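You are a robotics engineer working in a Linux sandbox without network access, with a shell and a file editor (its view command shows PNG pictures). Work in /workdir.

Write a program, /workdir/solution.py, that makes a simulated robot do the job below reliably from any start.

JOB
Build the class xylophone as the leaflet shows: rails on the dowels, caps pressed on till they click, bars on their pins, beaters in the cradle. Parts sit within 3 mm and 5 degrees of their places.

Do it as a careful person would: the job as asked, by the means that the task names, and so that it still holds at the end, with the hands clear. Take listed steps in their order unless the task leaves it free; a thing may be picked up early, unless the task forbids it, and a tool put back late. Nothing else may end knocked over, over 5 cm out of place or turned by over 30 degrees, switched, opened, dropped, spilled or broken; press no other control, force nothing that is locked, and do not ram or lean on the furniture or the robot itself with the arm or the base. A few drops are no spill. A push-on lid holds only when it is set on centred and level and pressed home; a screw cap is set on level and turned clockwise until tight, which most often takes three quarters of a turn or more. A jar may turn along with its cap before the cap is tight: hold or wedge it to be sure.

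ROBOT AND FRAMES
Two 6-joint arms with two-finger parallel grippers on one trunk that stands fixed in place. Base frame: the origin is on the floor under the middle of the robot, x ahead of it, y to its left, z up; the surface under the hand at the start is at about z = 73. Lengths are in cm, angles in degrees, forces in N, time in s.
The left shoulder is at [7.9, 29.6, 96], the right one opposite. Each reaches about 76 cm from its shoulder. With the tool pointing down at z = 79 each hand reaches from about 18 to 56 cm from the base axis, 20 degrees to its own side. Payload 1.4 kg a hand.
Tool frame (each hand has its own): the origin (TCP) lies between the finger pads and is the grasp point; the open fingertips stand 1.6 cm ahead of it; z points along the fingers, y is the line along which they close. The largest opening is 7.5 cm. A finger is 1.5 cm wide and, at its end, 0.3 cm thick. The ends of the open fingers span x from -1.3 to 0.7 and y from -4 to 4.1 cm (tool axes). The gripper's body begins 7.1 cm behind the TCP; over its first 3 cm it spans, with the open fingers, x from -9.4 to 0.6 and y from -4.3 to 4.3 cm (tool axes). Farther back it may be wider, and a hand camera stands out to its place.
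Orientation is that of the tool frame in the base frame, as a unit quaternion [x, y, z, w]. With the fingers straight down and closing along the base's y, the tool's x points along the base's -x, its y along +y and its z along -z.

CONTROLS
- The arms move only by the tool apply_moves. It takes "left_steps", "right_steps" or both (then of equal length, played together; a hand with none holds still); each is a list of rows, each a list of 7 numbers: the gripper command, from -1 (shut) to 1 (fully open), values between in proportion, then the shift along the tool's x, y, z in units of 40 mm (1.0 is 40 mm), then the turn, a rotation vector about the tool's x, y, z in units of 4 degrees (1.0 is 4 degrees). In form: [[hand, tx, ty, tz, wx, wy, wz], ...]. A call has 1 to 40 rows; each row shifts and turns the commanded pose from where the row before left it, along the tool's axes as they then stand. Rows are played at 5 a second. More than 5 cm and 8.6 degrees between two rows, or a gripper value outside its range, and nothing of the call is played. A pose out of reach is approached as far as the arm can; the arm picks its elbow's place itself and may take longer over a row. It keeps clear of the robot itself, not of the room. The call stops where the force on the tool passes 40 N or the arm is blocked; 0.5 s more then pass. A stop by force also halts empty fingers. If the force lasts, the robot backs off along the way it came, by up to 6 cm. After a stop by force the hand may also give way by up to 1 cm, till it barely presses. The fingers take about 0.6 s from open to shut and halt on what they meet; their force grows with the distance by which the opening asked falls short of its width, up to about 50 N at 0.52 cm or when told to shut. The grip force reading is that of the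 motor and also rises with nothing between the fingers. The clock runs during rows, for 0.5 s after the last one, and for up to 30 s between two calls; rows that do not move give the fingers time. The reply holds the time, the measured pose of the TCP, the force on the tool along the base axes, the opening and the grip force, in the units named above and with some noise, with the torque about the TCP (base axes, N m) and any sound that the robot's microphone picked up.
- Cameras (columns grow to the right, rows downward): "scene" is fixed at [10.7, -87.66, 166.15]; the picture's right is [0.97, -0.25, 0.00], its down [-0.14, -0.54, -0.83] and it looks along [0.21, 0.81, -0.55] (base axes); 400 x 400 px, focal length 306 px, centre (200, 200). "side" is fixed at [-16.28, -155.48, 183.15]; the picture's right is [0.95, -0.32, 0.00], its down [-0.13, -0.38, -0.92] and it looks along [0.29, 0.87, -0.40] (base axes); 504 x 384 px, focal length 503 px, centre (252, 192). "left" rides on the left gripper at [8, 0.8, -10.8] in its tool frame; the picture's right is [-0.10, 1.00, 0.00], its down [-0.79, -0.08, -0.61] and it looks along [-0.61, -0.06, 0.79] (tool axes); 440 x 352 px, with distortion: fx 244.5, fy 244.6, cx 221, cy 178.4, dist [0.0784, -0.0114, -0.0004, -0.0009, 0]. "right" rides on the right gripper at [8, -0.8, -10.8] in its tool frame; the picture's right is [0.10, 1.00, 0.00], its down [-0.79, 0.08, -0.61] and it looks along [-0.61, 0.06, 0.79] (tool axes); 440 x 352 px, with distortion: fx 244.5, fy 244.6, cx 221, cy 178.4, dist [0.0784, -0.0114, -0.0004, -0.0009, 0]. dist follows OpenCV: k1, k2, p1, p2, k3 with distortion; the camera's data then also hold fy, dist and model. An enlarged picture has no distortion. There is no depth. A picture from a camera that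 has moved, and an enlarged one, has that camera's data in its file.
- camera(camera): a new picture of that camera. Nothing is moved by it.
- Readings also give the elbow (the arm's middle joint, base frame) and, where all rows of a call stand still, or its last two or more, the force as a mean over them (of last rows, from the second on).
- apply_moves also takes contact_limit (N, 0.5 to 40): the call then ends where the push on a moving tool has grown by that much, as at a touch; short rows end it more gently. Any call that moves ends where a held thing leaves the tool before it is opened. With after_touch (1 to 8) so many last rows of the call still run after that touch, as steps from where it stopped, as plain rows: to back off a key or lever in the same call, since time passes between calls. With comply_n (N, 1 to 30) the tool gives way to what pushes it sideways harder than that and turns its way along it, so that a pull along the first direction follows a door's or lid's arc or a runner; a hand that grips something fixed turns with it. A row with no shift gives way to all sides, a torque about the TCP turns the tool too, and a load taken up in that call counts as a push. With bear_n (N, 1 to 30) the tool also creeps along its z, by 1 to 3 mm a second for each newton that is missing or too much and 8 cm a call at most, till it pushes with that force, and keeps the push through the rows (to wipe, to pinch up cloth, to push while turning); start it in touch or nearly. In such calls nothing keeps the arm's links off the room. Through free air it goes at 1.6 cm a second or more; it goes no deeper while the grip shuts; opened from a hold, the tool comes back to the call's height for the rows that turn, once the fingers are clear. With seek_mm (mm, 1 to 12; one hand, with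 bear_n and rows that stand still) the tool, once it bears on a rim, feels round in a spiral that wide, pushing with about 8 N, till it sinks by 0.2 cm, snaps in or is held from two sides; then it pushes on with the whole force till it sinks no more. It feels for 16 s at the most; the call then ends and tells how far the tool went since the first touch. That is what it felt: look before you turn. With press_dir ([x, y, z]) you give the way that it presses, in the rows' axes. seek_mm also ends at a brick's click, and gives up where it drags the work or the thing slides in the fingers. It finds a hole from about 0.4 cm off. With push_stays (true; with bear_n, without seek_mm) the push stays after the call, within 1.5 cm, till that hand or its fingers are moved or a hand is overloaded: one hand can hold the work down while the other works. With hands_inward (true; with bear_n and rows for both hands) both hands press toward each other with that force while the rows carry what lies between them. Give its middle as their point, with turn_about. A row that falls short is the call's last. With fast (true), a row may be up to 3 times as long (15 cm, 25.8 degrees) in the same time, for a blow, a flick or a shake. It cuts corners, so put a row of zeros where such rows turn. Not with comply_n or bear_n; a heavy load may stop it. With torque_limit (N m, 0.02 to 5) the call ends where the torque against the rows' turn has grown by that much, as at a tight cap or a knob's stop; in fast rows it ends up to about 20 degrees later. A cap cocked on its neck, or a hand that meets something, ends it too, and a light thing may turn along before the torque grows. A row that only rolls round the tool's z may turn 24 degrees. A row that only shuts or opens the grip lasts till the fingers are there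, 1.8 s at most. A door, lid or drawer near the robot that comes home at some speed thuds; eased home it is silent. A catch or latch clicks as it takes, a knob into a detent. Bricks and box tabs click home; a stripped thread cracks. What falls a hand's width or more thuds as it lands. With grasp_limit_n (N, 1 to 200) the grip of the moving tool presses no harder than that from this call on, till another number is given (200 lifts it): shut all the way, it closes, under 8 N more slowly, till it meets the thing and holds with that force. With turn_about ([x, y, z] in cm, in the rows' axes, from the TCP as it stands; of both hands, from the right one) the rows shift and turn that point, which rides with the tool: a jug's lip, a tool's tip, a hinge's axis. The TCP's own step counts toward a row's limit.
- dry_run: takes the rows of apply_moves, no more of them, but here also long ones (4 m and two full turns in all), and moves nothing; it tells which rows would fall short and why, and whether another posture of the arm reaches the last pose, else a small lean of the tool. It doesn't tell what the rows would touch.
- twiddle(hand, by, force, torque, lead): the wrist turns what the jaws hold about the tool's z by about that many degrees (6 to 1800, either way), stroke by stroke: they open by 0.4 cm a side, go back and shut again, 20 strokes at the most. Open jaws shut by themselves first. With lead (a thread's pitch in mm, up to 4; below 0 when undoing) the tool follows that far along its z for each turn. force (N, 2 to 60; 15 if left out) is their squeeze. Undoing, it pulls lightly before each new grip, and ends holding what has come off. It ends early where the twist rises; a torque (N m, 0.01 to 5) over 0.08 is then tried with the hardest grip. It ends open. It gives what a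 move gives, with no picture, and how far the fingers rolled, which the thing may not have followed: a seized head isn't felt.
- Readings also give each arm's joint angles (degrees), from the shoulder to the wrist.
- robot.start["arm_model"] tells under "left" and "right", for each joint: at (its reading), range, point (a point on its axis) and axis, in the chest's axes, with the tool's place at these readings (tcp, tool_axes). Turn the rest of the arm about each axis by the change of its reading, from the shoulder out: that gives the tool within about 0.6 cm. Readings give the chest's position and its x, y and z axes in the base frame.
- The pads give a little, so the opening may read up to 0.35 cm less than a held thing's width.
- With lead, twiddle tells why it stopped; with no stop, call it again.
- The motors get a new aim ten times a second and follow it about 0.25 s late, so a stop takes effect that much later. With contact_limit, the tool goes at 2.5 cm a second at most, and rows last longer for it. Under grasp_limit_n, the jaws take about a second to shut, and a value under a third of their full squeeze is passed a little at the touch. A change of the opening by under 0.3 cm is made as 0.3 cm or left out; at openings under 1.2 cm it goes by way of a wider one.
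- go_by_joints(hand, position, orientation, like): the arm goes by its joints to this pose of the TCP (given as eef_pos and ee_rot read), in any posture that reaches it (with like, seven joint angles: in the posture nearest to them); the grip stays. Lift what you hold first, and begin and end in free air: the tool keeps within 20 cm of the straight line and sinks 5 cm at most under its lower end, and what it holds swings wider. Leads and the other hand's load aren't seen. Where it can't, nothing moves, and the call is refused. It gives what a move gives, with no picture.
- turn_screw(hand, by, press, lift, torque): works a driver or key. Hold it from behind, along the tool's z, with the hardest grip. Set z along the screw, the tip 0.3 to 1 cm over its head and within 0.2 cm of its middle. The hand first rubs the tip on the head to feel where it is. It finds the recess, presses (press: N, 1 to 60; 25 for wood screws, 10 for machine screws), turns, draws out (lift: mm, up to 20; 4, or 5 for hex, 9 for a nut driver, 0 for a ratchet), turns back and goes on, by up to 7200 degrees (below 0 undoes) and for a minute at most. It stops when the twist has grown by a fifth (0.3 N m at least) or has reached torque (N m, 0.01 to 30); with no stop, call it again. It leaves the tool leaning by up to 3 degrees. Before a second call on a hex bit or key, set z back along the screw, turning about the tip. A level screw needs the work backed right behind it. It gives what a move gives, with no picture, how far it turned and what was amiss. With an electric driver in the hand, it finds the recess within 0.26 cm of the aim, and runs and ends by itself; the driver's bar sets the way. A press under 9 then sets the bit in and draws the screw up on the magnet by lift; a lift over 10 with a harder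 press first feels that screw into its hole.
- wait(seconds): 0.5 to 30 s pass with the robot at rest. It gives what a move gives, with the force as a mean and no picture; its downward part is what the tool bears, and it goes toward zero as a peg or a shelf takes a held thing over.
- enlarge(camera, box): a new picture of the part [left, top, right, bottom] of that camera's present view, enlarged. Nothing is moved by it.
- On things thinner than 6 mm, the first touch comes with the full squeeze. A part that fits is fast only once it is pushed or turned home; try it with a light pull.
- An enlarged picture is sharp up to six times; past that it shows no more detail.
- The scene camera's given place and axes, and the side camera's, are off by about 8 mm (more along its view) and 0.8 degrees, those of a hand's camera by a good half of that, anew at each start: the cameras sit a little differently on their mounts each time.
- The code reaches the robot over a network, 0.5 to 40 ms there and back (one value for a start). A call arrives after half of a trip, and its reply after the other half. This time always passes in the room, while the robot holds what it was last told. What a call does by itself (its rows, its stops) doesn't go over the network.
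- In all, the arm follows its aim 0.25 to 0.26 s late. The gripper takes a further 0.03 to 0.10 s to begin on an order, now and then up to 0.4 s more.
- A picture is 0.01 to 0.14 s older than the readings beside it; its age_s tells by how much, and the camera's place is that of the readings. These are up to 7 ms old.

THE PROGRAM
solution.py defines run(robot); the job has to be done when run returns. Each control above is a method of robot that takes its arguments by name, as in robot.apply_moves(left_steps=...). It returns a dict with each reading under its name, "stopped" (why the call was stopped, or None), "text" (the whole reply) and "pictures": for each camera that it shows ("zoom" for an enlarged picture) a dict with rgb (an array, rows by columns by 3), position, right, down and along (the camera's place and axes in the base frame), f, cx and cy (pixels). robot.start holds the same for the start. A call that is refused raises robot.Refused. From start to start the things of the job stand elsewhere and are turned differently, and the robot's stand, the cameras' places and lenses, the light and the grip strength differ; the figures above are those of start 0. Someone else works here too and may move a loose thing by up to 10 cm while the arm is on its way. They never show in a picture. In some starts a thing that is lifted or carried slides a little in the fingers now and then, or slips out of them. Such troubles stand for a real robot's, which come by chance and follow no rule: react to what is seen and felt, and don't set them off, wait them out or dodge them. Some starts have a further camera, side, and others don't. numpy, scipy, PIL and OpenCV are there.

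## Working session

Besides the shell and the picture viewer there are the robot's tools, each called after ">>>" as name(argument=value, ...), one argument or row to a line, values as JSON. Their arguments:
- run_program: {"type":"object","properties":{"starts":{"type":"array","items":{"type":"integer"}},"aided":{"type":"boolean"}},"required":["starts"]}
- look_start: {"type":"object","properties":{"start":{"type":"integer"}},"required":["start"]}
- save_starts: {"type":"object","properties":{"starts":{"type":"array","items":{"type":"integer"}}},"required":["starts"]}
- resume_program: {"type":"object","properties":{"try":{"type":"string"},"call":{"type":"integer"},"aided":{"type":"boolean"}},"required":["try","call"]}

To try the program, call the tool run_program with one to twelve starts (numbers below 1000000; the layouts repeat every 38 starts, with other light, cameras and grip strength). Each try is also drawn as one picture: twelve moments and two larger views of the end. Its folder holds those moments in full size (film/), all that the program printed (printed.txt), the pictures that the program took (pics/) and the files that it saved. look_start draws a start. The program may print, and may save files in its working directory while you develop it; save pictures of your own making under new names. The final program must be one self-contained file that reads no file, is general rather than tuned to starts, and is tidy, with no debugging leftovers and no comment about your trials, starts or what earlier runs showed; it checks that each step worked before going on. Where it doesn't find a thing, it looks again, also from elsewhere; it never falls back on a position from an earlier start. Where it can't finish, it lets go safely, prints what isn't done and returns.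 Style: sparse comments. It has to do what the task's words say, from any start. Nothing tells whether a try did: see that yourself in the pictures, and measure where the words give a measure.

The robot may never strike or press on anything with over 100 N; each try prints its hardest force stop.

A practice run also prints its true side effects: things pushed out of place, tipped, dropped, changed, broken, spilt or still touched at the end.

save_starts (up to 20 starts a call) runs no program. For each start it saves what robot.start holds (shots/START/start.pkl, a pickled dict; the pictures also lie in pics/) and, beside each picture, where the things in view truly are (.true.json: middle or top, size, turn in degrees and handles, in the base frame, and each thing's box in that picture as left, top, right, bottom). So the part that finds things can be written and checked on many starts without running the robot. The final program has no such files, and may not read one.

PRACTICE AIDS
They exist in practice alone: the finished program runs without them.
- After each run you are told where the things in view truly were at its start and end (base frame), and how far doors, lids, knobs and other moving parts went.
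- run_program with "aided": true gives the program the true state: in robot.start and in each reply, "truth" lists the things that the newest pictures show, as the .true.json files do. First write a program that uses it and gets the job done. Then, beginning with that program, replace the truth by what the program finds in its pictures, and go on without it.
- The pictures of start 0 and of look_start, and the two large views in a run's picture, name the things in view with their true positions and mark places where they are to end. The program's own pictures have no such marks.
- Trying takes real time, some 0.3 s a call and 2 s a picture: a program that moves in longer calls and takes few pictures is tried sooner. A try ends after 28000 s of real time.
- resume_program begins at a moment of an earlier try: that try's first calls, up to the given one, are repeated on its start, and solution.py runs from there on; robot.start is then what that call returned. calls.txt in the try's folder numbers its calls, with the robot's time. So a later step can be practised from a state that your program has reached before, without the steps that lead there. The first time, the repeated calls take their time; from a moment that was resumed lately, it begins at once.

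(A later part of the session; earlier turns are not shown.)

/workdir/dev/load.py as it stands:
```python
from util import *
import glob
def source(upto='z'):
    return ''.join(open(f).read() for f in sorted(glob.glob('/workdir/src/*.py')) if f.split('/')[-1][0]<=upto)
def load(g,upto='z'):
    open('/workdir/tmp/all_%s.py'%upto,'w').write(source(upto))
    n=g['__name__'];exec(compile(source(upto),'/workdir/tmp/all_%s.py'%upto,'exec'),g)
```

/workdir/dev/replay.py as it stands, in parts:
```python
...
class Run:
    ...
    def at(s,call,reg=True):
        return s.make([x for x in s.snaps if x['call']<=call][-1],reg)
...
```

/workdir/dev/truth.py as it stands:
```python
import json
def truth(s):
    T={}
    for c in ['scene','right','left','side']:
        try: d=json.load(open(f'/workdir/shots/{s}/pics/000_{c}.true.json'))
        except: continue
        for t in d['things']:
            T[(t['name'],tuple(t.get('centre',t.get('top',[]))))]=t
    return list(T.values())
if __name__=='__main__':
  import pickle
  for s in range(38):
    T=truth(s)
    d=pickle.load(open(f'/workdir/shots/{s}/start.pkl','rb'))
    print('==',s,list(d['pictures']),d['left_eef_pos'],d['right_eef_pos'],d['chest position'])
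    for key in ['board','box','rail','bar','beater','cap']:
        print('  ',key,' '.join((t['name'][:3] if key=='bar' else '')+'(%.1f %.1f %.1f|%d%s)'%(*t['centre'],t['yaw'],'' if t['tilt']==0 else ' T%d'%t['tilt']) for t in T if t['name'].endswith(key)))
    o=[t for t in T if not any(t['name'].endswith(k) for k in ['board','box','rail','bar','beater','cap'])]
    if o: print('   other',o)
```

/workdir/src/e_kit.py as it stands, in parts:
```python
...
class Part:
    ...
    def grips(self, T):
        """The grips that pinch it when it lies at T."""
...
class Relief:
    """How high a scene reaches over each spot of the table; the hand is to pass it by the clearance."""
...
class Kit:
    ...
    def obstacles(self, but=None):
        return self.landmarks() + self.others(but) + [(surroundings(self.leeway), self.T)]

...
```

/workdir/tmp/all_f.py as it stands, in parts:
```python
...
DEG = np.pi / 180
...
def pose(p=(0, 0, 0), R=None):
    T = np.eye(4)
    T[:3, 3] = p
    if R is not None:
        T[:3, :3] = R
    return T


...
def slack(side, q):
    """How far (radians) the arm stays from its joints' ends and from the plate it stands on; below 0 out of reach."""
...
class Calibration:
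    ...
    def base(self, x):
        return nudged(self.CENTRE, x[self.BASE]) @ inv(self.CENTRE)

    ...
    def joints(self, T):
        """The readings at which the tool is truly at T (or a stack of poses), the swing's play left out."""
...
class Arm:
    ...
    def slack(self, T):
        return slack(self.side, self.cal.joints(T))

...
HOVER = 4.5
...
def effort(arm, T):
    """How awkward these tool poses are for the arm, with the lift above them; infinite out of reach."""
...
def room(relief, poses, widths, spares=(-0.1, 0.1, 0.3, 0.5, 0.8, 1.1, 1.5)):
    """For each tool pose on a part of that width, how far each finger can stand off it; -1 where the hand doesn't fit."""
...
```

```bash
cd /workdir && cat dev/lg.sh; bash dev/lg.sh 029_start317 0 400 | cut -c1-190 | head -90; ls runs/029_start317 | head -20
```

```text
#!/bin/bash
# lg.sh run from to [all]
f=$(ls -d /workdir/runs/$1*/ | head -1)log.txt
if [ -z "$4" ]; then awk -F'[][ ]' -v a=$2 -v b=$3 '$2>=a&&$2<=b' $f | grep -v "step z" | cut -c1-190; else awk -F'[][ ]' -v a=$2 -v b=$3 '$2>=a&&$2<=b' $f | cut -c1-220; fi
[10 9] eye left 0.96 [-0.18 -0.32  0.21] [-0.43 -0.14  0.46]
[14 13]   reg l OK 0.83/173 [ 0.64 -1.39  0.15] [ 4.98  0.51 -1.01] sd [0.09 0.08 0.07]
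[14 13] LOOK [-16.   8.   0.]
[15 14]   fingers 7.50 -> 7.51
[19 18]   reg l OK 0.78/127 [ 0.73 -0.11 -0.06] [ 0.25 -0.34 -0.12] sd [0.07 0.08 0.09]
[19 18]   detect rail 0.87 box [-16.4    5.96  -0.01] up [ 0. -0.  1.] 
[20 18]   detect cap 1.15 box [-14.94 -20.52  -0.02] up [0. 0. 1.] 
[21 18]   detect cap 1.15 box [-14.42 -24.78  -0.01] up [-0.  0.  1.] 
[22 18]   detect cap 1.15 box [-11.86  31.48  -0.01] up [-0.  0.  1.] 
[22 18]   detect pink 0.72 box [ 2.77 25.54 -0.01] up [ 0. -0.  1.] 
[22 18]    missing ['rail', 'cap', 'red', 'orange', 'yellow', 'green', 'teal', 'blue', 'purple', 'pink', 'beater', 'beater']
[22 18] LOOK [-15.  30.   0.]
[26 33]   reg l OK 0.74/108 [0.33 0.19 0.02] [0.26 0.01 0.05] sd [0.1  0.07 0.09]
[27 33]   detect cap 1.13 box [-12.75  35.52   0.01] up [ 0. -0.  1.] 
[27 33]   detect orange 0.92 box [ 2.78 30.54  0.01] up [-0.  0.  1.] 
[27 33]   detect green 0.79 box [ 2.89 20.72 -0.01] up [-0.  0.  1.] 
[27 33]   detect blue 0.87 box [ 2.84 35.41  0.  ] up [ 0. -0.  1.] 
[27 33]   detect pink 0.82 box [ 2.78 25.58  0.  ] up [0. 0. 1.] 
[27 33]    missing ['rail', 'red', 'yellow', 'teal', 'purple', 'beater', 'beater']
[27 33] LOOK [ 9. 35.  0.]
[31 43]   reg l OK 0.89/116 [ 0.01  0.03 -0.34] [0.03 0.3  0.09] sd [0.08 0.09 0.06]
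[32 43]   detect beater 1.00 box [ 0.16 40.2   1.89] up [-0.  0.  1.] 
[32 43]    missing ['rail', 'red', 'yellow', 'teal', 'purple', 'beater']
[36 51] eye right 0.97 [-0.15  0.09 -0.37] [ 0.31 -0.14 -0.13]
[40 55]   reg r OK 0.84/226 [-0.69 -0.56  0.31] [-0.07 -0.81 -1.75] sd [0.08 0.12 0.08]
[40 55] LOOK [-16.  -8.   0.]
[41 56]   fingers 7.50 -> 7.51
[45 60]   reg r OK 0.86/184 [ 0.56 -0.26 -0.07] [-0.1  -0.02  0.03] sd [0.09 0.09 0.11]
[45 60]   detect rail 0.59 box [-23.15  -5.42   0.22] up [ 0.   -0.71 -0.71] 
[45 60]   detect yellow 0.87 box [  2.89 -35.4   -0.02] up [0. 0. 1.] 
[45 60]   detect teal 0.97 box [-13.77 -33.33  -0.01] up [0. 0. 1.] 
[45 60]    missing ['rail', 'red', 'purple', 'beater']
[45 60] LOOK [-15. -30.   0.]
[49 70]   reg r OK 0.80/125 [-0.11 -0.05  0.01] [ 0.34 -0.29 -0.07] sd [0.09 0.13 0.08]
[49 70]   detect red 0.87 box [  2.95 -25.63  -0.  ] up [-0.  0.  1.] 
[49 70]   detect purple 0.85 box [  2.96 -30.51   0.  ] up [-0.  0.  1.] 
[49 70]    missing ['rail', 'beater']
[49 70] LOOK [  9. -35.   0.]
[53 80]   reg r OK 0.90/127 [-0.01 -0.14 -0.31] [ 0.14  0.15 -0.14] sd [0.08 0.08 0.06]
[54 80]   detect beater 1.00 box [  0.17 -40.17   1.87] up [0. 0. 1.] 
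[54 80]    missing ['rail']
[55 84] LOOK [ 19. -32.   0.] 19 0.72
[59 89]   reg r OK 0.85/81 [-0.   -0.13 -0.02] [-0.05 -0.02 -0.14] sd [0.07 0.08 0.05]
[59 89]    missing ['rail']
[59 89] LOOK [19. 32.  0.] 19 0.72
[64 99]   reg l OK 0.86/79 [-0.1   0.08 -0.07] [0.02 0.17 0.07] sd [0.08 0.09 0.05]
[64 99]    missing ['rail']
[64 99] LOOK [  5. -48.   0.] 19 0.72
[70 110]   reg r FAIL 0.87/19 [0. 0. 0.] [0. 0. 0.] sd [0.13 0.13 0.11]
[70 110]    missing ['rail']
[70 110] LOOK [ 5. 48.  0.] 19 0.72
[75 120]   reg l OK 0.65/31 [ 0.04 -0.02  0.03] [-0.07 -0.09  0.06] sd [0.1  0.09 0.12]
[75 120]    missing ['rail']
[75 120] LOOK [-17. -46.   0.] 19 0.72
[80 127]   reg r OK 0.67/49 [-0.07  0.07 -0.01] [0.07 0.07 0.04] sd [0.08 0.1  0.14]
[80 127]    missing ['rail']
[80 127] LOOK [-17.  46.   0.] 19 0.72
[85 135]   reg l OK 0.82/54 [-0.04  0.1   0.05] [-0.11  0.21  0.05] sd [0.1  0.09 0.12]
[85 135]    missing ['rail']
[85 135] LOOK [-22. -26.   0.] 19 0.72
[90 144]   reg r OK 0.89/54 [ 0.11  0.02 -0.05] [ 0.1  -0.32 -0.1 ] sd [0.08 0.09 0.09]
[90 144]    missing ['rail']
[90 144] LOOK [-22.  26.   0.] 19 0.72
[94 150]   reg l OK 0.91/95 [-0.    0.07 -0.03] [ 0.14  0.11 -0.06] sd [0.1  0.08 0.09]
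[94 150]    missing ['rail']
[94 150] LOOK [-23.  -6.   0.] 19 0.72
[99 159]   reg r OK 0.86/109 [ 0.05 -0.02 -0.02] [-0.02 -0.06 -0.02] sd [0.09 0.07 0.08]
[99 159]    missing ['rail']
[99 159] LOOK [-23.   6.   0.] 19 0.72
[104 169]   reg l OK 0.89/126 [ 0.08 -0.01  0.  ] [-0.09 -0.13 -0.08] sd [0.07 0.06 0.08]
[104 169]   detect rail 0.60 box [-23.2   -5.41   0.25] up [ 0.   -0.7  -0.71] 
[104 169]    missing ['rail']
[104 169] LOOK [-6. -8.  0.] 19 0.72
[109 182]   reg r OK 0.85/242 [-0.02  0.02  0.03] [-0.05 -0.1   0.03] sd [0.05 0.05 0.05]
[109 182]    missing ['rail']
[109 182] LOOK [-6.  8.  0.] 19 0.72
[114 194]   reg l OK 0.86/214 [0.   0.02 0.06] [-0.02 -0.16  0.04] sd [0.05 0.05 0.04]
[114 194]    missing ['rail']
[114 194] LOOK [ 6. -8.  0.] 19 0.72
[119 205]   reg r OK 0.91/195 [ 0.06 -0.02  0.  ] [ 0.01 -0.03 -0.01] sd [0.04 0.04 0.04]
[119 205]    missing ['rail']
[119 205] LOOK [6. 8. 0.] 19 0.72
[124 216]   reg l OK 0.91/233 [0.03 0.06 0.03] [ 0.   -0.03 -0.02] sd [0.04 0.04 0.04]
[124 216]    missing ['rail']
[124 216] LOOK [ -4. -28.   0.] 19 0.72
[129 226]   reg r OK 0.79/117 [ 0.01 -0.05  0.03] [ 0.05  0.02 -0.11] sd [0.05 0.06 0.04]
[129 226]    missing ['rail']
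[129 226] LOOK [-4. 28.  0.] 19 0.72
[134 234]   reg l OK 0.82/131 [-0.    0.01  0.03] [-0.01 -0.03  0.01] sd [0.05 0.05 0.04]
[134 234]    missing ['rail']
calls.txt
film
film.png
joints.txt
log.txt
pics
printed.txt
snaps.pkl
solution.py
v0070_regfail.jpg
v0104_det_rail.jpg
v0140_det_rail.jpg
v0140_lying_rail.jpg
v0146_det_rail.jpg
v0146_lying_rail.jpg
v0154_det_rail.jpg
v0154_lying_rail.jpg
v0163_lying_rail.jpg
v0171_det_rail.jpg
v0178_lying_rail.jpg
```

View /workdir/runs/029_start317/film.png

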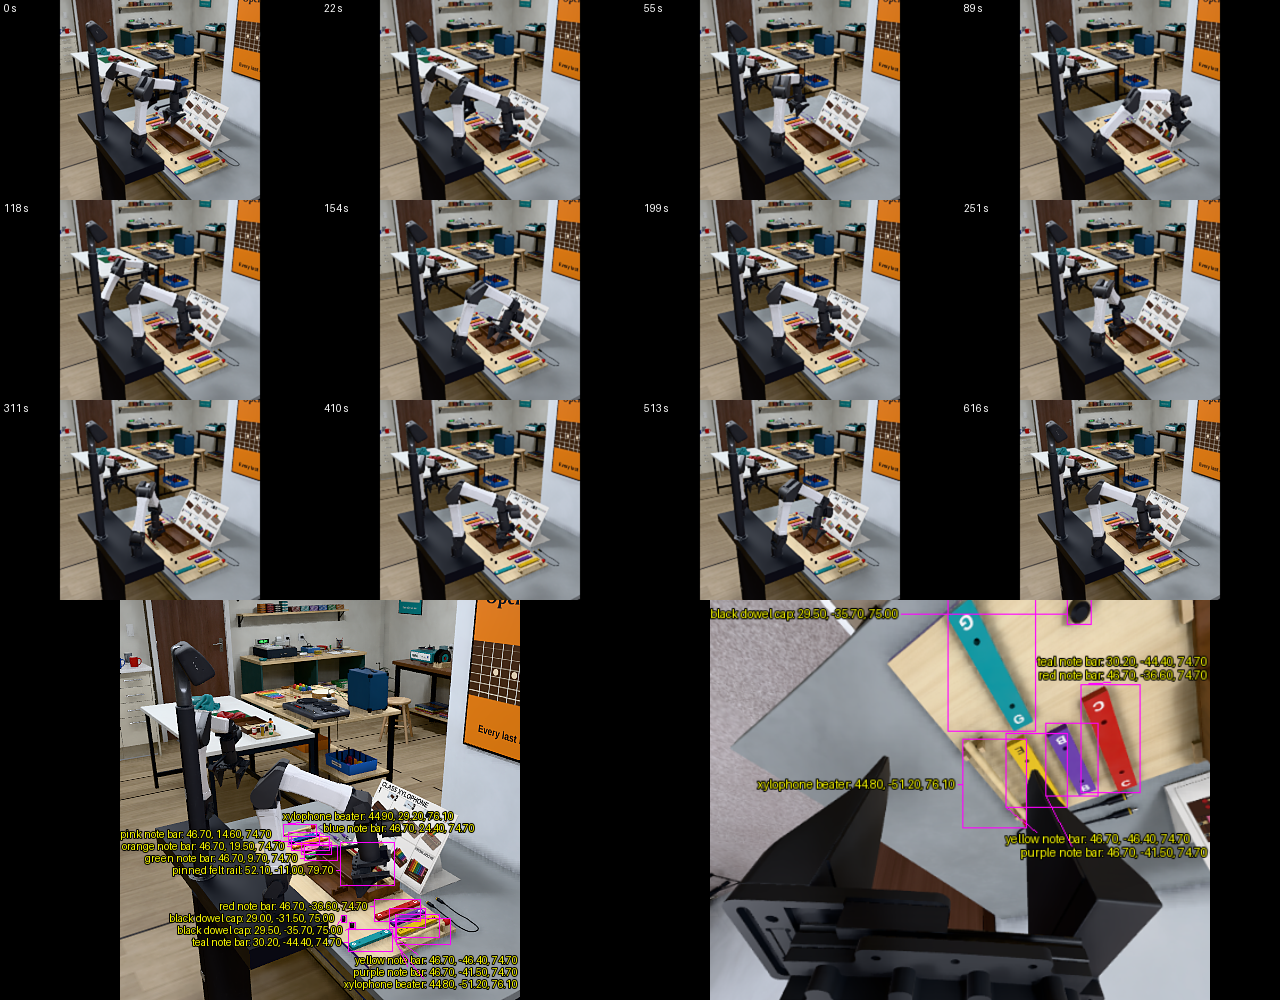

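```bash
cd /workdir && bash dev/lg.sh 029_start317 135 400 | grep -vE "reg . OK|missing|LOOK|fingers" | cut -c1-190 | head -50; ls runs/029_start317/*.jpg | xargs -n1 basename | tr '\n' ' '; cat dev/mont.py | head -20
```

```text
[140 244]   detect rail 0.63 box [-23.18  -5.39   0.26] up [ 0.   -0.71 -0.71] 
[140 244]   see lying rail 1 [0.61]  [0.02 0.01 0.  ] [ 0.17 -0.12 -0.04] box [-23.18  -5.39   0.25] tilt 135.5 
[140 244] PICK rail right at [28.1  -7.04 74.19] up [ 0. -0.  1.] pitch 5 yaw -5 cost 1.6 open 3.6+1.0 to [ 52.75 -13.    78.2 ] up [0. 0. 1.] cpu 1
[146 252]   detect rail 0.78 box [-14.42  12.8   -0.06] up [ 0. -0.  1.] 
[146 252]   see lying rail 1 [0.64]  [ 1.36  0.41 -0.01] [-0.1   0.07 -0.49] box [-15.04   6.37  -0.03] tilt 0.1 
[146 252] TROUBLE the rail has moved
[148 257] PICK rail right at [29.46 -6.63 74.17] up [-0.  0.  1.] pitch 5 yaw -5 cost 1.6 open 3.6+1.0 to [ 52.75 -13.    78.2 ] up [0. 0. 1.] cpu 1
[154 262]   detect rail 0.77 box [-14.45  12.76  -0.04] up [ 0. -0.  1.] 
[154 262]   see lying rail 1 [0.64]  [ 0.01 -0.01 -0.03] [ 0.04 -0.16  0.04] box [-15.03   6.37  -0.05] tilt 0.1 
[163 270]   see lying rail 1 [0.6]  [ 0.02  0.04 -0.02] [0.03 0.05 0.04] box [-15.01   6.4   -0.07] tilt 0.1 
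[164 272] LOSE rail
[171 288]   detect rail 0.87 box [-14.55  11.16  -0.02] up [-0. -0.  1.] 
[171 288] PICK rail right at [29.95 -1.84 74.18] up [-0. -0.  1.] pitch 5 yaw -5 cost 2.0 open 3.6+1.0 to [ 52.75 -13.    78.2 ] up [0. 0. 1.] cpu 3
[178 304]   see lying rail 1 [0.77]  [ 0.02 -0.02 -0.04] [ 0.13 -0.21  0.01] box [-14.53  11.14  -0.06] tilt 0.2 
[188 311]   detect rail 0.73 box [-14.52  11.17  -0.06] up [0. 0. 1.] 
[188 311]   see lying rail 1 [0.73]  [ 0.02  0.03 -0.02] [-0.01  0.1   0.01] box [-14.5   11.17  -0.07] tilt 0.2 
[190 316] PUT rail [8.25 0.   4.  ]
[195 324]   see held rail 1 [0.82] [-0.13 -0.    0.03] [-0.06  1.22 -0.01] box [ 8.2  -0.08  8.32] tilt 1.5
[201 327]   see held rail 1 [0.81] [-0.02 -0.    0.02] [0.14 0.08 0.11] box [ 8.11 -0.06  6.59] tilt 0.7
[210 333]   see held rail 1 [0.84] [-0.01  0.03  0.05] [ 0.08 -1.03  0.07] box [8.2  0.02 4.24] tilt 1.2
[216 339]   see lying rail 1 [0.88]  [-0.05 -0.01  0.1 ] [0.01 0.39 0.03] box [ 8.2  -0.01  4.1 ] tilt 0.4 
[216 339] LOSE rail
[221 347]   detect rail 0.61 box [-23.2   -5.35   0.26] up [ 0.   -0.71 -0.71] 
[230 362]   detect rail 0.60 box [-23.2   -5.39   0.26] up [ 0.   -0.71 -0.71] 
[280 445]   reg r FAIL 0.85/21 [0. 0. 0.] [0. 0. 0.] sd [0.08 0.09 0.08]
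[299 475]   detect rail 0.64 box [-23.18  -5.38   0.26] up [ 0.   -0.71 -0.71] 
[299 475]   see lying rail 1 [0.62]  [ 0.02 -0.03 -0.01] [ 0.06 -0.13 -0.  ] box [-23.18  -5.38   0.25] tilt 135.1 
[299 475] LOSE rail
[303 481]   detect rail 0.61 box [-23.19  -5.34   0.25] up [ 0.   -0.71 -0.71] 
[313 497]   detect rail 0.59 box [-23.2   -5.4    0.26] up [ 0.   -0.7  -0.71] 
[362 580]   reg r FAIL 0.83/18 [0. 0. 0.] [0. 0. 0.] sd [0.08 0.09 0.07]
[381 610]   detect rail 0.63 box [-23.18  -5.4    0.24] up [ 0.   -0.71 -0.71] 
[381 610]   see lying rail 1 [0.6]  [ 0.01 -0.06 -0.  ] [ 0.07 -0.15 -0.01] box [-23.18  -5.4    0.25] tilt 135.2 
[381 610] LOSE rail
[381 610] TROUBLE the rail can't be taken where it lies
v0070_regfail.jpg v0104_det_rail.jpg v0140_det_rail.jpg v0140_lying_rail.jpg v0146_det_rail.jpg v0146_lying_rail.jpg v0154_det_rail.jpg v0154_lying_rail.jpg v0163_lying_rail.jpg v0171_det_rail.jpg v0178_lying_rail.jpg v0188_det_rail.jpg v0188_lying_rail.jpg v0195_held_rail.jpg v0201_held_rail.jpg v0210_held_rail.jpg v0216_lying_rail.jpg v0221_det_rail.jpg v0230_det_rail.jpg v0280_regfail.jpg v0299_det_rail.jpg v0299_lying_rail.jpg v0303_det_rail.jpg v0313_det_rail.jpg v0362_regfail.jpg v0381_det_rail.jpg v0381_lying_rail.jpg import sys, cv2, numpy as np
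def mont(files, out, cols=3, scale=1.0):
    ims=[cv2.imread(f) if isinstance(f,str) else f for f in files]
    ims=[cv2.resize(i,None,fx=scale,fy=scale,interpolation=cv2.INTER_CUBIC) for i in ims]
    h=max(i.shape[0] for i in ims); w=max(i.shape[1] for i in ims)
    rows=(len(ims)+cols-1)//cols
    M=np.zeros((rows*h,cols*w,3),np.uint8)
    for k,i in enumerate(ims):
        M[k//cols*h:k//cols*h+i.shape[0],k%cols*w:k%cols*w+i.shape[1]]=i
        if isinstance(files[k],str):
            t=files[k].split('/'); t=(t[-3]+'/' if len(t)>2 else '')+t[-1]
            cv2.putText(M,t[-34:],(k%cols*w+3,k//cols*h+12),0,0.4,(0,255,255),1)
    cv2.imwrite(out,M)
if __name__=='__main__':
    mont(sys.argv[4:],sys.argv[1],int(sys.argv[2]),float(sys.argv[3]))
```

```bash
cd /workdir && cat src/g_eyes.py
```

```text
# ---------------------------------------------------------------- looking

class Eyes:
    """Keeps the arms' calibrations and the parts' poses up to date from the hands' cameras."""

    def __init__(self, kit):
        self.kit = kit

    def hand(self, arm, T, held=True):
        scene = [(hand_shade(round(arm.gap, 1)), T), ([PLATE], T @ inv(arm.T) @ arm.cal.base(arm.cal.x))]
        return scene + [(arm.holds.shape, T @ inv(arm.grip))] if held and arm.holds else scene

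    def find_camera(self, arm):
        """Finds how the camera sits on the hand, from the open fingertips in its picture."""
        gap, here = round(arm.gap, 1), np.eye(4)
        pic = arm.photo(apply(arm.T, Z * 0.5), 2.4)
        match = Match([pic], arm.mount, [(fingertips(gap), here)], [], arm.mount[:3, 3], spread(0.45, 0.4),
                      [(hand_shade(gap, False), here)])
        return match.share, inv(match.moved(here)) @ arm.mount

    def find_box(self, arm):
        """Looks for the box's brown from above and sets the arm's calibration roughly by it; tells whether it is seen."""
        pic, camera = arm.photo(), arm.T @ arm.eye
        x, y = np.mgrid[10:90:0.5, -60:60:0.5]
        P = apply(inv(camera), np.dstack([x, y, np.full_like(x, TABLE + 3.5)]))
        uv, free = pic.project(P), render(pic, camera, self.hand(arm, arm.T))[0] != "hand"
        seen = pic.inside(uv) & (P[..., 2] > 5) & (sample(ndimage.minimum_filter(free, 15).astype(np.float32), uv) > 0.5)
        light, red, yellow = np.moveaxis(sample(pic.tones, uv), -1, 0)
        bright = seen & (light >= np.percentile(light[seen], 70))
        light, red, yellow = (a - np.median(a[bright]) for a in (light, red, yellow))
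        brown = (light < -0.3) & (red > 0.12) & (red < 0.75) & (yellow > 0)
        evidence = np.where(brown, 1, np.where(light < -0.3, -0.3, -1)).astype(np.float32) * seen
        best, grid = (300, None), np.dstack([*np.mgrid[-22:22.1:0.5, -22:22.1:0.5], np.zeros((89, 89))])
        for yaw in np.arange(-30, 31, 5) * DEG:
            outside = (np.abs(grid @ rot(Z * yaw))[..., :2] - (10.8, 16.75)).max(-1)
            kernel = np.where(outside < 0, 1, -0.7 * (outside < 2.5)).astype(np.float32)
            score = cv2.filter2D(evidence, -1, kernel, borderType=cv2.BORDER_CONSTANT) / 4 - 60 * abs(yaw)
            k = np.unravel_index(score.argmax(), score.shape)
            if score[k] > best[0]:
                best = score[k], flat(x[k], y[k], TABLE + BOARD_THICKNESS, yaw)
        box = best[1]
        if box is None:
            return False
        if self.kit.T is None:
            self.kit.T = pose(box[:3, 3])
        H = np.eye(6)
        H[:3, 3:] = np.cross(box[:3, 3] - arm.T[:3, 3], np.eye(3))
        H = H[[0, 1, 5]] / np.array([[1.5], [1.5], [5 * DEG]])
        arm.cal.learn(arm.q, self.kit.T @ inv(box) @ arm.T, H.T @ H)
        return self.find_arm(arm, [pic])

    def find_arm(self, arm, pics):
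        """Finds where the tool truly is, from the box, the board and the fitted parts in its pictures.

        The farther that is from where it should be, the more edges have to speak for it.
        """
        best = None
        for extra in (spread(0.08, 0.2), spread(0.6, 2)):
            T, cov = arm.T, 2 * arm.cal.doubt(arm.q) + extra
            for _ in range(3):
                match = Match(pics, T @ arm.eye, self.kit.landmarks(), self.hand(arm, T), T[:3, 3], cov,
                              self.kit.others(arm.holds))
                T, cov = inv(match.moved(np.eye(4))) @ T, spread(0.3, 1)
                if np.linalg.norm(match.shift * (1, 1, 1, 20, 20, 20)) < 0.6 or match.count < 80:
                    break
            surprise = arm.cal.surprise(arm.q, T, match.info)
            if match.share > 0.5 and match.count > min(25 + 4 * surprise, 130) and (not best or match.count > 1.15 * best[0]):
                best = match.count, T, match.info
                if match.share > 0.7:
                    break
        if best:
            arm.cal.learn(arm.q, *best[1:])
        return bool(best)

    def look(self, arm, point=None, zoom=2.5):
        arm.settle()
        pics = [arm.photo()] + ([] if point is None else [arm.photo(point, zoom)])
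        self.find_arm(arm, pics)
        return pics

    def match(self, arm, pics, part, T, cov):
        """The part's pose near T that suits the pictures best, and the share of its outline seen there."""
        held = part is arm.holds
        others = self.kit.landmarks() + self.kit.others(part, arm.holds) + self.hand(arm, arm.T, not held)
        pivot = apply(arm.T, Z * PAD) if held else apply(T, part.mark)
        match = Match(pics, arm.T @ arm.eye, [(part.shape, T)], others, pivot, cov)
        if part.rolls is not None:
            axis = T[:3, :3] @ part.rolls
            match.shift[3:] -= (match.shift[3:] @ axis) * axis
        return match.moved(T), match.share * (match.count >= 10)

    def patches(self, arm, pic, part):
        """Patches of the part's colour that nothing known explains, each as points just over the ground there."""
        camera = arm.T @ arm.eye
        expected, ground = render(pic, camera, self.kit.obstacles(part) + self.hand(arm, arm.T))
        rays = pic.rays(np.indices(pic.size).T.astype(float)) @ camera[:3, :3].T
        reach = (ground + 0.8 - camera[2, 3]) / np.minimum(rays[..., 2], -0.01)
        size, mask = np.maximum(reach, 1) * (rays @ camera[:3, 2]) / pic.f, likeness(pic, expected, part.colour)
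        free = ~ndimage.binary_dilation(np.isin(expected, part.shades + ["hand"]), iterations=3)
        if part.kind == "cap":
            mask = blobs(pic.rgb, 0.85 / size) & free
        else:
            mask = ndimage.binary_closing((mask > 0) & free, iterations=2)
        if part.kind == "rail":
            mask |= (likeness(pic, expected, "wood") > 0) & ndimage.binary_erosion(expected == "table", iterations=3) & free
        elif part.kind != "cap":
            core = ndimage.distance_transform_edt(ndimage.binary_fill_holes(mask)) * size > (0.7 if part.kind == "beater" else 0.35)
            mask &= ndimage.distance_transform_edt(~core) * size < 0.8 if core.any() else False
        labels, count = ndimage.label(mask)
        for pixels in sorted((labels == k + 1 for k in range(count)), key=lambda pixels: -pixels.sum()):
            level = np.percentile(np.where(expected == "paper", self.kit.T[2, 3], ground)[pixels], 80) + 0.8
            P = camera[:3, 3] + rays[pixels] * (level - camera[2, 3]) / rays[pixels][:, 2:]
            if len(P) > 3 and np.isin(expected[pixels], ("", "paper")).mean() < 0.5 and max(16, self.kit.T[0, 3] - 28) < P[:, 0].mean() < 85:
                yield P

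    def hunt(self, arm, pic, part, P):
        """Poses at which the part would show as the patch P, the likeliest first. Each stance breeds its own."""
        middle, (variances, axes), length = P.mean(0), np.linalg.eigh(np.cov(P[:, :2].T)), part.patch[0]
        across, along = np.sqrt(12 * np.maximum(variances, 0))
        if across > 1.5 * part.patch[1] + 1 or along > 1.3 * length + 1 or along < 0.25 * length * (part.kind != "cap"):
            return []
        camera, rng = arm.T @ arm.eye, np.random.default_rng(0)
        contour = Contour(pic, camera, part, self.kit.obstacles(part) + self.hand(arm, arm.T))
        relief = Relief(self.kit.obstacles(part))
        sight, tips = middle - camera[:3, 3], np.array([tip for _, tip in part.stances])
        starts = flat(*middle, np.arctan2(axes[1, 1], axes[0, 1])) @ np.array([T for T, _ in part.stances])
        scale = np.c_[np.tile((0.3 + max(length - along, 0) / 2.5, 0.3, 1.5), (len(tips), 1)), tips * DEG][:, None]
        genes, groups = rng.normal(size=(len(tips), 400, 6)), np.arange(len(tips))[:, None]
        for size in 0.35 * 0.8 ** np.arange(12):
            d = (genes * scale).reshape(-1, 6)
            poses = np.repeat(starts, genes.shape[1], 0)
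            poses[:, :3, 3] += d[:, :2] @ np.c_[axes[:, ::-1].T, (0, 0)] + d[:, 2:3] * unit(sight)
            poses[:, :3, :3] = Rotation.from_euler("z", d[:, 5:]).as_matrix() @ poses[:, :3, :3] @ Rotation.from_euler("xy", d[:, 3:5]).as_matrix()
            poses = poses @ pose(-part.mark)
            scores = contour.scores(poses, round(max(max(0.7 * size, 0.04) * pic.f / np.linalg.norm(sight), 1)))
            scores -= part.unsteady(relief, poses)
            order = np.argsort(-scores.reshape(len(tips), -1))[:, :12]
            best, picks = genes[groups, order], rng.integers(12, size=(3, 130))
            mixed = best[:, picks[0] // 2] + 0.6 * (best[:, picks[1]] - best[:, picks[2]])
            genes = np.hstack([best, mixed + 0.5 * size * rng.normal(size=mixed.shape)])
        found = poses.reshape(len(tips), -1, 4, 4)[groups, order][:, 0]
        best = scores.reshape(len(tips), -1).max(1) + 0.04 * ~tips[:, :2].any(1)
        order = [k for k in np.argsort(-best)[:3] if best[k] > best.max() - 0.08]
        return [(part.unrolled(found[k]), best[k]) for k in dict.fromkeys([0] + order) if best[k] > max(best.max() - 0.25, 0.25)]

    def faced(self, arm, pics, part, T):
        """T, or for a bar T turned over: as its letters or their lack show, else as it was thought to lie."""
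        if part.kind not in BARS:
            return T
        if part.T is not None and T[:3, 2] @ part.T[:3, 2] < -0.5:
            T = part.about(T, X * np.pi)
        back, prints = inv(arm.T @ arm.eye), []
        toward = unit(inv(back @ T)[:3, 3] - part.mark)[2]
        scene = [(solids, back @ P) for solids, P in self.kit.obstacles(part) + self.hand(arm, arm.T)]
        letter = np.c_[np.mgrid[-0.62:0.62:9j, -0.62:0.62:9j].reshape(2, -1).T, np.full(81, BAR_TOP * (toward > 0))]
        for end in (1, -1) * bool(abs(toward) > 0.3):
            P = apply(back @ T, letter + X * end * (part.patch[0] / 2 - 1.35))
            if (cast(scene, unit(P))[0] > np.linalg.norm(P, axis=1) - 0.3).all():
                for pic in [pic for pic in pics if pic.inside(pic.project(P), 2).all()][-1:]:
                    seen = np.log(sample(pic.rgb, pic.project(P)[None])[0] + 14.0)
                    prints.append(np.ptp(np.percentile(seen, (10, 90), 0), axis=0).max() * (1.5 if part.kind == "pink" else 1))
        wrong = prints and (max(prints) < 0.26 if toward > 0 else max(prints) > 0.42)
        return part.about(T, X * np.pi) if wrong else T

    def filled(self, arm, pic, part, T, reach):
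        """For each pixel that should show the part's colour when it is at T, whether that colour is within reach."""
        camera, scene = arm.T @ arm.eye, self.kit.obstacles(part) + self.hand(arm, arm.T)
        expected, heights = render(pic, camera, scene + [(part.shape, T)])
        own = np.isin(expected, part.shades) & (heights > render(pic, camera, scene)[1])
        own &= ~ndimage.binary_dilation(expected == "hand", iterations=6)
        return ndimage.maximum_filter(likeness(pic, expected, part.colour), 2 * reach + 1)[own] > 0.3

    def plausible(self, arm, pic, part, T):
        """Whether most of the part, at T, is in the picture and clear of the hand, and a bar's colour fills it.

        A red bar on its edge may just as well be the felt of a rail that is still missing.
        """
        if part.kind == "red" and abs(T[2, 2]) < 0.9 and any(p.T is None for p in self.kit.parts if p.kind == "rail"):
            return False
        back = inv(arm.T @ arm.eye)
        P, hand = apply(back @ T, part.cloud), [(solids, back @ H) for solids, H in self.hand(arm, arm.T)]
        if np.mean(pic.inside(pic.project(P)) & (cast(hand, unit(P))[0] > np.linalg.norm(P, axis=1))) < 0.5:
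            return False
        fill = self.filled(arm, pic, part, T, 1) if part.kind in BARS else [1]
        return sum(fill) > 0.75 * len(fill)

    def detect(self, arm, pics, part):
        """The part's likeliest pose anywhere in the first picture, and how well it is seen there."""
        best, most, eye = (None, 0), 0, (arm.T @ arm.eye)[:3, 3]
        patches = list(itertools.islice(self.patches(arm, pics[0], part), 4))
        if part.T is not None:
            patches.sort(key=lambda P: np.linalg.norm(P.mean(0) - apply(part.T, part.mark)))
        for P in patches:
            for T in self.kit.rests(part, P.mean(0)):
                close = [pics[0], arm.photo(apply(T, part.mark), 4.5)]
                found, share = self.match(arm, close, part, T, spread((0.5, 0.2, 0.1), 0.3))
                if share > 0.65:
                    return found, 1
            close = [arm.photo(P.mean(0), 4.5)] if part.kind == "cap" else pics
            for rough, score in self.hunt(arm, close[0], part, P):
                for T in self.kit.likely(part, rough, eye):
                    found, share = self.match(arm, close, part, T, part.doubt(T))
                    worth = share + (2 if part.kind == "cap" else 0.5) * score + 0.18 * part.level(T)
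                    if worth > most and self.plausible(arm, pics[0], part, found):
                        sure = share + 0.15 if part.kind == "cap" else max(share, 0.45 * share + 0.55 * score)
                        best, most = (self.faced(arm, close, part, found), sure), worth
            if best[1] > 0.8:
                break
        return best

    def gone(self, arm, pic, part):
        """Whether the picture plainly shows the part's spot, with neither its colour nor its outline."""
        camera, mark = arm.T @ arm.eye, apply(part.T, part.mark)
        if not pic.inside(pic.project(apply(inv(camera), mark)), 10) or unit(mark - camera[:3, 3])[2] > -0.6:
            return False
        fill = self.filled(arm, pic, part, part.T, 3)
        if len(fill) < 100 or fill.mean() > 0.4:
            return False
        return self.match(arm, [pic], part, part.T, part.doubt(part.T))[1] < 0.5

    def scan(self, arm, pics, least=0.78):
        """Forgets the loose parts that have gone from their spots, and looks for all whose poses are unknown."""
        parts, absent = [p for p in self.kit.parts if not p.fitted and p is not arm.holds], set()
        for part in parts:
            if part.T is not None and self.gone(arm, pics[0], part):
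                part.lose()
        for part in parts:
            if part.T is None and part.kind not in absent:
                T, sure = self.detect(arm, pics, part)
                if sure > least:
                    part.T = T
                else:
                    part.hint = max(part.hint, (sure, T), key=lambda hint: hint[0])
                    absent.add(part.kind)

    def see_lying(self, arm, part, around=False):
        """Looks at a part where it is thought to lie, and with around at the others too; tells whether it is seen."""
        pics = self.look(arm, apply(part.T, part.mark))
        T, share = self.match(arm, pics, part, part.T, part.doubt(part.T))
        if share < 0.75 or around and not part.upright(T):
            other, sure = self.detect(arm, pics, part)
            near = sure and np.linalg.norm(apply(other, part.mark) - apply(T, part.mark)) < 2
            if sure > min(max(share + 0.1, 0.65), 0.8) and (near or share < 0.55):
                T, share = other, sure
        elif around:
            T = self.faced(arm, pics, part, T)
        if share > 0.5:
            part.T = T
        if around:
            self.scan(arm, pics)
        return share > 0.5 and part.T is not None

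    def see_held(self, arm, target):
        """Looks at how the part sits between the fingers, and at its target; tells whether it is held."""
        part, point = arm.holds, apply(arm.T, Z * PAD)
        if part.kind == "rail":
            point = min(apply(target, part.keys + Z * 2), key=lambda key: np.linalg.norm(key - point))
        pics, held = self.look(arm, point), arm.T @ inv(arm.grip)
        T, share = self.match(arm, pics, part, held, spread((0.08, 0.06, 0.08), (0.7, 1.2, 0.7), arm.T))
        if share < 0.8:
            slide = spread((0.6, 0.1, 0.6), (2, 12, 2), arm.T)
            other, better = self.match(arm, pics, part, self.match(arm, pics, part, held, slide)[0], 0.2 * slide)
            if better > share + (0.3 if part.kind == "beater" else 0.1):
                T, share = other, better
        if share > 0.5:
            arm.grip = inv(T) @ arm.T
        return share > 0.5
```

```bash
cd /workdir && r=runs/029_start317; python3 dev/mont.py tmp/m.jpg 3 1.0 $r/v0140_lying_rail.jpg $r/v0146_lying_rail.jpg $r/v0154_lying_rail.jpg $r/v0163_lying_rail.jpg $r/v0178_lying_rail.jpg $r/v0299_lying_rail.jpg; python3 -c "
import cv2;print(cv2.imread('tmp/m.jpg').shape)"
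```

```text
(702, 2640, 3)
```

View /workdir/tmp/m.jpg

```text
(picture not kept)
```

```bash
cd /workdir/dev && cat replay.py | head -50; cat t52.py; cat fake.py | head -70
```

```text
"""rebuilds the state at each look of a run"""
import os;os.environ['OMP_NUM_THREADS']='1'
import sys,glob,json,pickle,time
sys.path.insert(0,'/workdir/dev')
from load import *
load(globals(),'z')
from PIL import Image
np.set_printoptions(precision=2,suppress=True,linewidth=200)
class Run:
    def __init__(s,name):
        s.d=d=glob.glob('/workdir/runs/%s*/'%name)[0];s.snaps=[];f=open(d+'snaps.pkl','rb')
        while True:
            try: s.snaps.append(pickle.load(f))
            except Exception: break
        calls=[int(l.split()[0]) for l in open(d+'calls.txt') if 'enlarge' in l]
        s.files=dict(zip(calls,sorted(glob.glob(d+'pics/*_zoom.png'),key=lambda f:int(os.path.basename(f).split('_')[0]))))
    def pic(s,c):
        f=s.files[c];j=json.load(open(f[:-3]+'json'));j['rgb']=np.array(Image.open(f).convert('RGB'));return Picture(j)
    def at(s,call,reg=True):
        return s.make([x for x in s.snaps if x['call']<=call][-1],reg)
    def make(s,x,reg=True):
        kit=Kit();kit.T=x['kit']
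        for p,(T,fit) in zip(kit.parts,x['parts']): p.T,p.fitted=T,fit
        a=Arm.__new__(Arm);a.side=x['side'];a.hand='left' if a.side>0 else 'right';a.cal=Calibration(a.side);a.cal.x,a.cal.P=(v.copy() for v in x['cal'])
        a.q,a.eye,a.gap,a.grip=x['q'],x['eye'],x['gap'],x['grip'];a.opening=a.gap;a.holds=None if x['holds'] is None else kit.parts[x['holds']]
        n=len(x['pics']);pics=[s.pic(c) for c in range(x['call']-n+1,x['call']+1)]
        for p,(f,c,_) in zip(pics,x['pics']): p.f,p.centre=f,c
        def photo(point=None,zoom=1.):
            w=pics[0]
            if point is None: return w
            uv=w.project(apply(inv(a.T@a.eye),point));c=x['call']+1
            while c in s.files:
                z=s.pic(c);c+=1
                if abs(z.f/w.f-zoom)<.3 and np.abs(z.project(apply(inv(a.T@a.eye),point))-z.size/2).max()<100: return z
            half=w.size/2/zoom;m=np.clip(uv+.5,half,w.size-half);o=m-half
            rgb=cv2.warpAffine(w.rgb,np.array([[zoom,0,(.5-o[0])*zoom-.5],[0,zoom,(.5-o[1])*zoom-.5]]),tuple(map(int,w.size)),flags=cv2.INTER_CUBIC)
            cx,cy=(w.centre+.5-o)*zoom
            return Picture(dict(rgb=rgb,f=w.f*zoom,cx=cx,cy=cy,position=w.read[:3,3],right=w.read[:3,0],down=w.read[:3,1],along=w.read[:3,2]))
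        a.photo=photo;e=Eyes(kit)
        if reg: e.find_arm(a,pics)
        return e,a,pics
def overlay(pic,C,group,others,im=None,col=(0,255,0)):
    im=np.ascontiguousarray(pic.rgb[:,:,::-1]).copy() if im is None else im
    V=inv(C);P,n,st=outline(pic,[(a,V@T) for a,T in group],[(a,V@T) for a,T in others],5)
    for (u,v),k in zip(pic.project(P),st.any(1)): cv2.circle(im,(int(u*8+.5),int(v*8+.5)),4,col if k else (255,255,0),-1,cv2.LINE_AA,3)
    return im
def sheet(ims,cols,out='/workdir/tmp/a.png',scale=1):
    ims=list(ims);ims+=[ims[0]*0]*(-len(ims)%cols);im=np.vstack([np.hstack(ims[i:i+cols]) for i in range(0,len(ims),cols)]);cv2.imwrite(out,cv2.resize(im,None,fx=scale,fy=scale,interpolation=cv2.INTER_AREA))
from replay import *
r=Run('028_start255');e,a,pics=r.at(354);kit=e.kit
p=[p for p in kit.parts if p.kind=='cap' and not p.fitted][0]
T,s=e.detect(a,pics,p);print(s,T[:3,3],T[2,:3],a.hand);p.T=T
kit.leeway=float(sys.argv[1]);relief=Relief(kit.obstacles(p))
g=p.grips(T);print(len(g.cost))
ef=effort(a,T@g.pose);fr=room(relief,T@g.pose,g.width)
q=a.cal.joints(T@g.pose);sl=slack(a.side,q);q2=a.cal.joints(pose(Z*HOVER)@T@g.pose);sl2=slack(a.side,q2)
for k in np.argsort(-np.minimum(sl,sl2))[:12]:
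    P=T@g.pose[k];print('w %.2f sq %d cost %.1f eff %.1f room %s slack %.1f %.1f'%(g.width[k],g.square[k],g.cost[k],ef[k],fr[k],sl[k]/DEG,sl2[k]/DEG),P[:3,3],P[:3,2],q[k]/DEG)
print(np.isfinite(ef).sum(),(np.isfinite(ef)&(fr.min(1)>-1)).sum())
print(a.cal.x[:6]/DEG,a.cal.x[10:16])
for k in np.flatnonzero(np.isfinite(ef)):
    P=T@g.pose[k];c=hand_cloud(2.56,False);gp=relief.gaps(P,c[:,None],.5);f=((FINGER_END+Y*.7)*MIRROR).reshape(-1,3);gf=relief.gaps(P,f[:,None])
    print('body %.2f'%gp.min(),c[gp.argmin()],apply(inv(kit.T)@P,c[gp.argmin()]),'finger %.2f'%gf.min(),f[gf.argmin()],apply(inv(kit.T)@P,f[gf.argmin()]))
for q in kit.parts:
    if q.T is not None: print(q.kind,q.fitted,apply(inv(kit.T),q.T[:3,3]))
b=Arm.__new__(Arm);b.side=-1;b.hand='right';b.cal=Calibration(-1);b.eye=a.eye
for lw in (2,0,-1):
    kit.leeway=lw;t0=time.time();m=plan(kit,[a,b],p,kit.T@list(kit.steps())[5][1]@p.turns)
    print(lw,'%.0fs'%(time.time()-t0),m and (m.cost,m.arm.hand,m.grip.width,m.grip.spares,(p.T@m.grip.pose)[:3,2],m.target[:3,3],m.target[2,:3]))
from load import *
import time
from truth import truth
def kit_from(G,Ts):
    globals().update({k:v for k,v in G.items() if not k.startswith('__')})
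    kit=Kit();b=[t for t in Ts if 'beater' in t['name']]
    kit.T=flat(round((b[0]['centre'][0]-.95-3.9)/5)*5+3.9,round(np.mean([t['centre'][1] for t in b])),74.2)
    for t in [t for t in Ts if 'yaw' in t]:
        n,c,yaw=t['name'],t['centre'],t['yaw']*DEG
        kind=n.split()[0] if n.endswith('bar') else n.split()[-1]
        p=next((p for p in kit.parts if p.kind==kind and p.T is None),None)
        if p is None: continue
        z=74.2 if t['foot_top_z'][0]>73.6 else 73.
        p.T=flat(c[0]-.85,c[1],c[2]) if kind=='beater' else flat(c[0],c[1],z,yaw+(kind in BARS)*90*DEG)
    return kit
class Rob:
    Refused=Exception
    def go_by_joints(s,**k): raise Exception
    def __init__(s,k): s.start=pickle.load(open(f'/workdir/shots/{k}/start.pkl','rb'))
def one(k):
    kit=kit_from(globals(),truth(k));r=Rob(k);arms=[Arm(r,h) for h in('left','right')];t0=time.time();out=[]
    for kind,place in kit.steps():
        ps=[p for p in kit.parts if p.kind==kind and not p.fitted and p.T is not None]
        if not ps: out.append(kind+'?');continue
        tg=kit.T@place@ps[0].turns
        for it in range(4):
            ms=[(plan(kit,arms,p,tg),p) for p in ps];ms=[m for m in ms if m[0]]
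            if not ms: out.append(kind+' FAIL');ps[0].T=tg[0];ps[0].fitted=True;break
            m,p=min(ms,key=lambda m:m[0].cost);T=m.target@m.grip.pose
            a=m.arm
            try:
                a.q=a.cal.joints(tool([27,46*a.side,96]));route(kit,a,shifted(p.T@m.grip.pose,Z*HOVER))
                a.q=a.cal.joints(shifted(p.T@m.grip.pose,Z*2.5));a.holds=p;a.grip=m.grip.pose;a.gap=a.opening=m.grip.width
                route(kit,a,shifted(T,Z*(p.guide+2)));e=''
            except Trouble: e='NOWAY'
            a.holds=None;el=a.cal.joints(shifted(T,Z*2))[2]/DEG
            if hidden(a,p.T@m.grip.pose,apply(p.T,p.mark)): e+='H'
            if m.grip.spares.min()<.4: e+='t%.2f'%m.grip.spares.min()
            if el<-45: e+='e%d'%el
            ln=np.arccos(-T[2,2])/DEG
            if e or m.cost>2.5 or ln>30: out.append('%s:%s%d/%.1f%s'%(kind[:3],m.arm.hand[0],ln,m.cost,e))
            p.T=m.target
            if np.abs(tg-m.target).max((1,2)).min()<1e-6: p.fitted=True;break
            out.append('>')
    return '%d %s %.0fs %s'%(k,kit.T[:2,3],time.time()-t0,' '.join(out))
load(globals(),'f')
if __name__=='__main__':
    import multiprocessing as mp
    for r in mp.Pool(2).imap(one,list(map(int,sys.argv[1:])) or range(38)): print(r,flush=True)
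```

```bash
cd /workdir/dev && cat > t55.py <<'EOF'
from replay import *
r=Run('029_start317');e,a,pics=r.at(299);kit=e.kit
p=[p for p in kit.parts if p.kind=='rail' and not p.fitted][0]
T=p.T;print(T,a.hand,kit.T[:3,3], a.cal.base(a.cal.x)[:3,3])
kit.leeway=0;relief=Relief(kit.obstacles(p),0)
g=p.grips(T);print(len(g.cost),set(g.width.round(2)))
ef=effort(a,T@g.pose);fr=room(relief,T@g.pose,g.width)
q=a.cal.joints(T@g.pose);sl=slack(a.side,q);q2=a.cal.joints(pose(Z*HOVER)@T@g.pose);sl2=slack(a.side,q2)
for k in np.argsort(-np.minimum(sl,sl2))[:12]:
    P=T@g.pose[k];print('w %.2f sq %d cost %.1f eff %.1f room %s slack %.1f %.1f'%(g.width[k],g.square[k],g.cost[k],ef[k],fr[k],sl[k]/DEG,sl2[k]/DEG),P[:3,3],P[:3,2],P[:3,0],(q[k]/DEG).round())
print(np.isfinite(ef).sum(),(np.isfinite(ef)&(fr.min(1)>-1)).sum())
EOF
python3 t55.py
```

```text
[[ -0.     0.71  -0.71  21.3 ]
 [  1.     0.    -0.   -18.35]
 [  0.    -0.71  -0.71  74.46]
 [  0.     0.     0.     1.  ]] right [ 44.5 -13.   74.2] [ 1.73 -2.03 -0.38]
72 {np.float64(2.09), np.float64(3.59)}
w 2.09 sq 0 cost 1.3 eff inf room [1.5 1.5] slack -24.5 -24.7 [ 20.9  -21.88  75.27] [-0.    0.26 -0.97] [-0.    0.97  0.26] [  7.  11.  77.  -0. -15.  95.]
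w 2.09 sq 0 cost 1.3 eff inf room [1.5 1.5] slack -24.6 -24.8 [ 20.89 -21.78  75.25] [-0.    0.17 -0.98] [-0.    0.98  0.17] [ 12.   8.  76.   3. -10. 101.]
w 2.09 sq 0 cost 1.0 eff inf room [1.5 1.5] slack -24.7 -24.8 [ 20.89 -18.67  75.27] [-0.    0.26 -0.97] [-0.    0.97  0.26] [ 19.  12.  76.  -3. -15. 108.]
w 2.09 sq 0 cost 1.3 eff inf room [1.1 1.5] slack -24.8 -24.8 [ 20.89 -21.67  75.22] [-0.    0.09 -1.  ] [-0.    1.    0.09] [ 18.   7.  75.   7.  -5. 106.]
w 2.09 sq 0 cost 1.0 eff inf room [1.5 1.5] slack -24.9 -24.9 [ 20.89 -18.57  75.25] [-0.    0.17 -0.98] [-0.    0.98  0.17] [ 24.  10.  74.   2. -10. 113.]
w 2.09 sq 0 cost 1.3 eff inf room [1.5 1.5] slack -24.9 -25.0 [ 20.89 -15.46  75.28] [-0.    0.26 -0.97] [-0.    0.97  0.26] [ 30.  13.  74.  -5. -14. 119.]
w 2.09 sq 0 cost 1.3 eff inf room [1.1 1.5] slack -25.0 -22.1 [ 20.89 -21.56  75.17] [ 0.  0. -1.] [-0.  1. -0.] [ 24.   6.  73.  10.  -0. 111.]
w 2.09 sq 0 cost 1.0 eff inf room [1.1 1.5] slack -25.0 -25.0 [ 20.89 -18.46  75.22] [-0.    0.09 -1.  ] [-0.    1.    0.09] [ 29.   9.  72.   6.  -5. 117.]
w 2.09 sq 0 cost 1.3 eff inf room [1.5 1.5] slack -25.1 -25.1 [ 20.89 -15.36  75.26] [-0.    0.17 -0.98] [-0.    0.98  0.17] [ 34.  12.  71.   1.  -9. 123.]
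w 2.09 sq 0 cost 1.3 eff inf room [1.1 1.5] slack -25.1 -15.5 [ 20.89 -21.45  75.22] [ 0.   -0.09 -1.  ] [-0.    1.   -0.09] [ 29.   7.  70.  15.   4. 117.]
w 2.09 sq 0 cost 1.0 eff inf room [1.1 1.5] slack -25.2 -22.1 [ 20.89 -18.35  75.17] [ 0.  0. -1.] [-0.  1. -0.] [ 34.   9.  69.  11.  -1. 122.]
w 2.09 sq 0 cost 1.3 eff inf room [1.1 1.5] slack -25.3 -12.7 [ 20.89 -21.34  75.25] [ 0.   -0.17 -0.98] [-0.    0.98 -0.17] [ 33.   8.  67.  20.   8. 122.]
0 0
```

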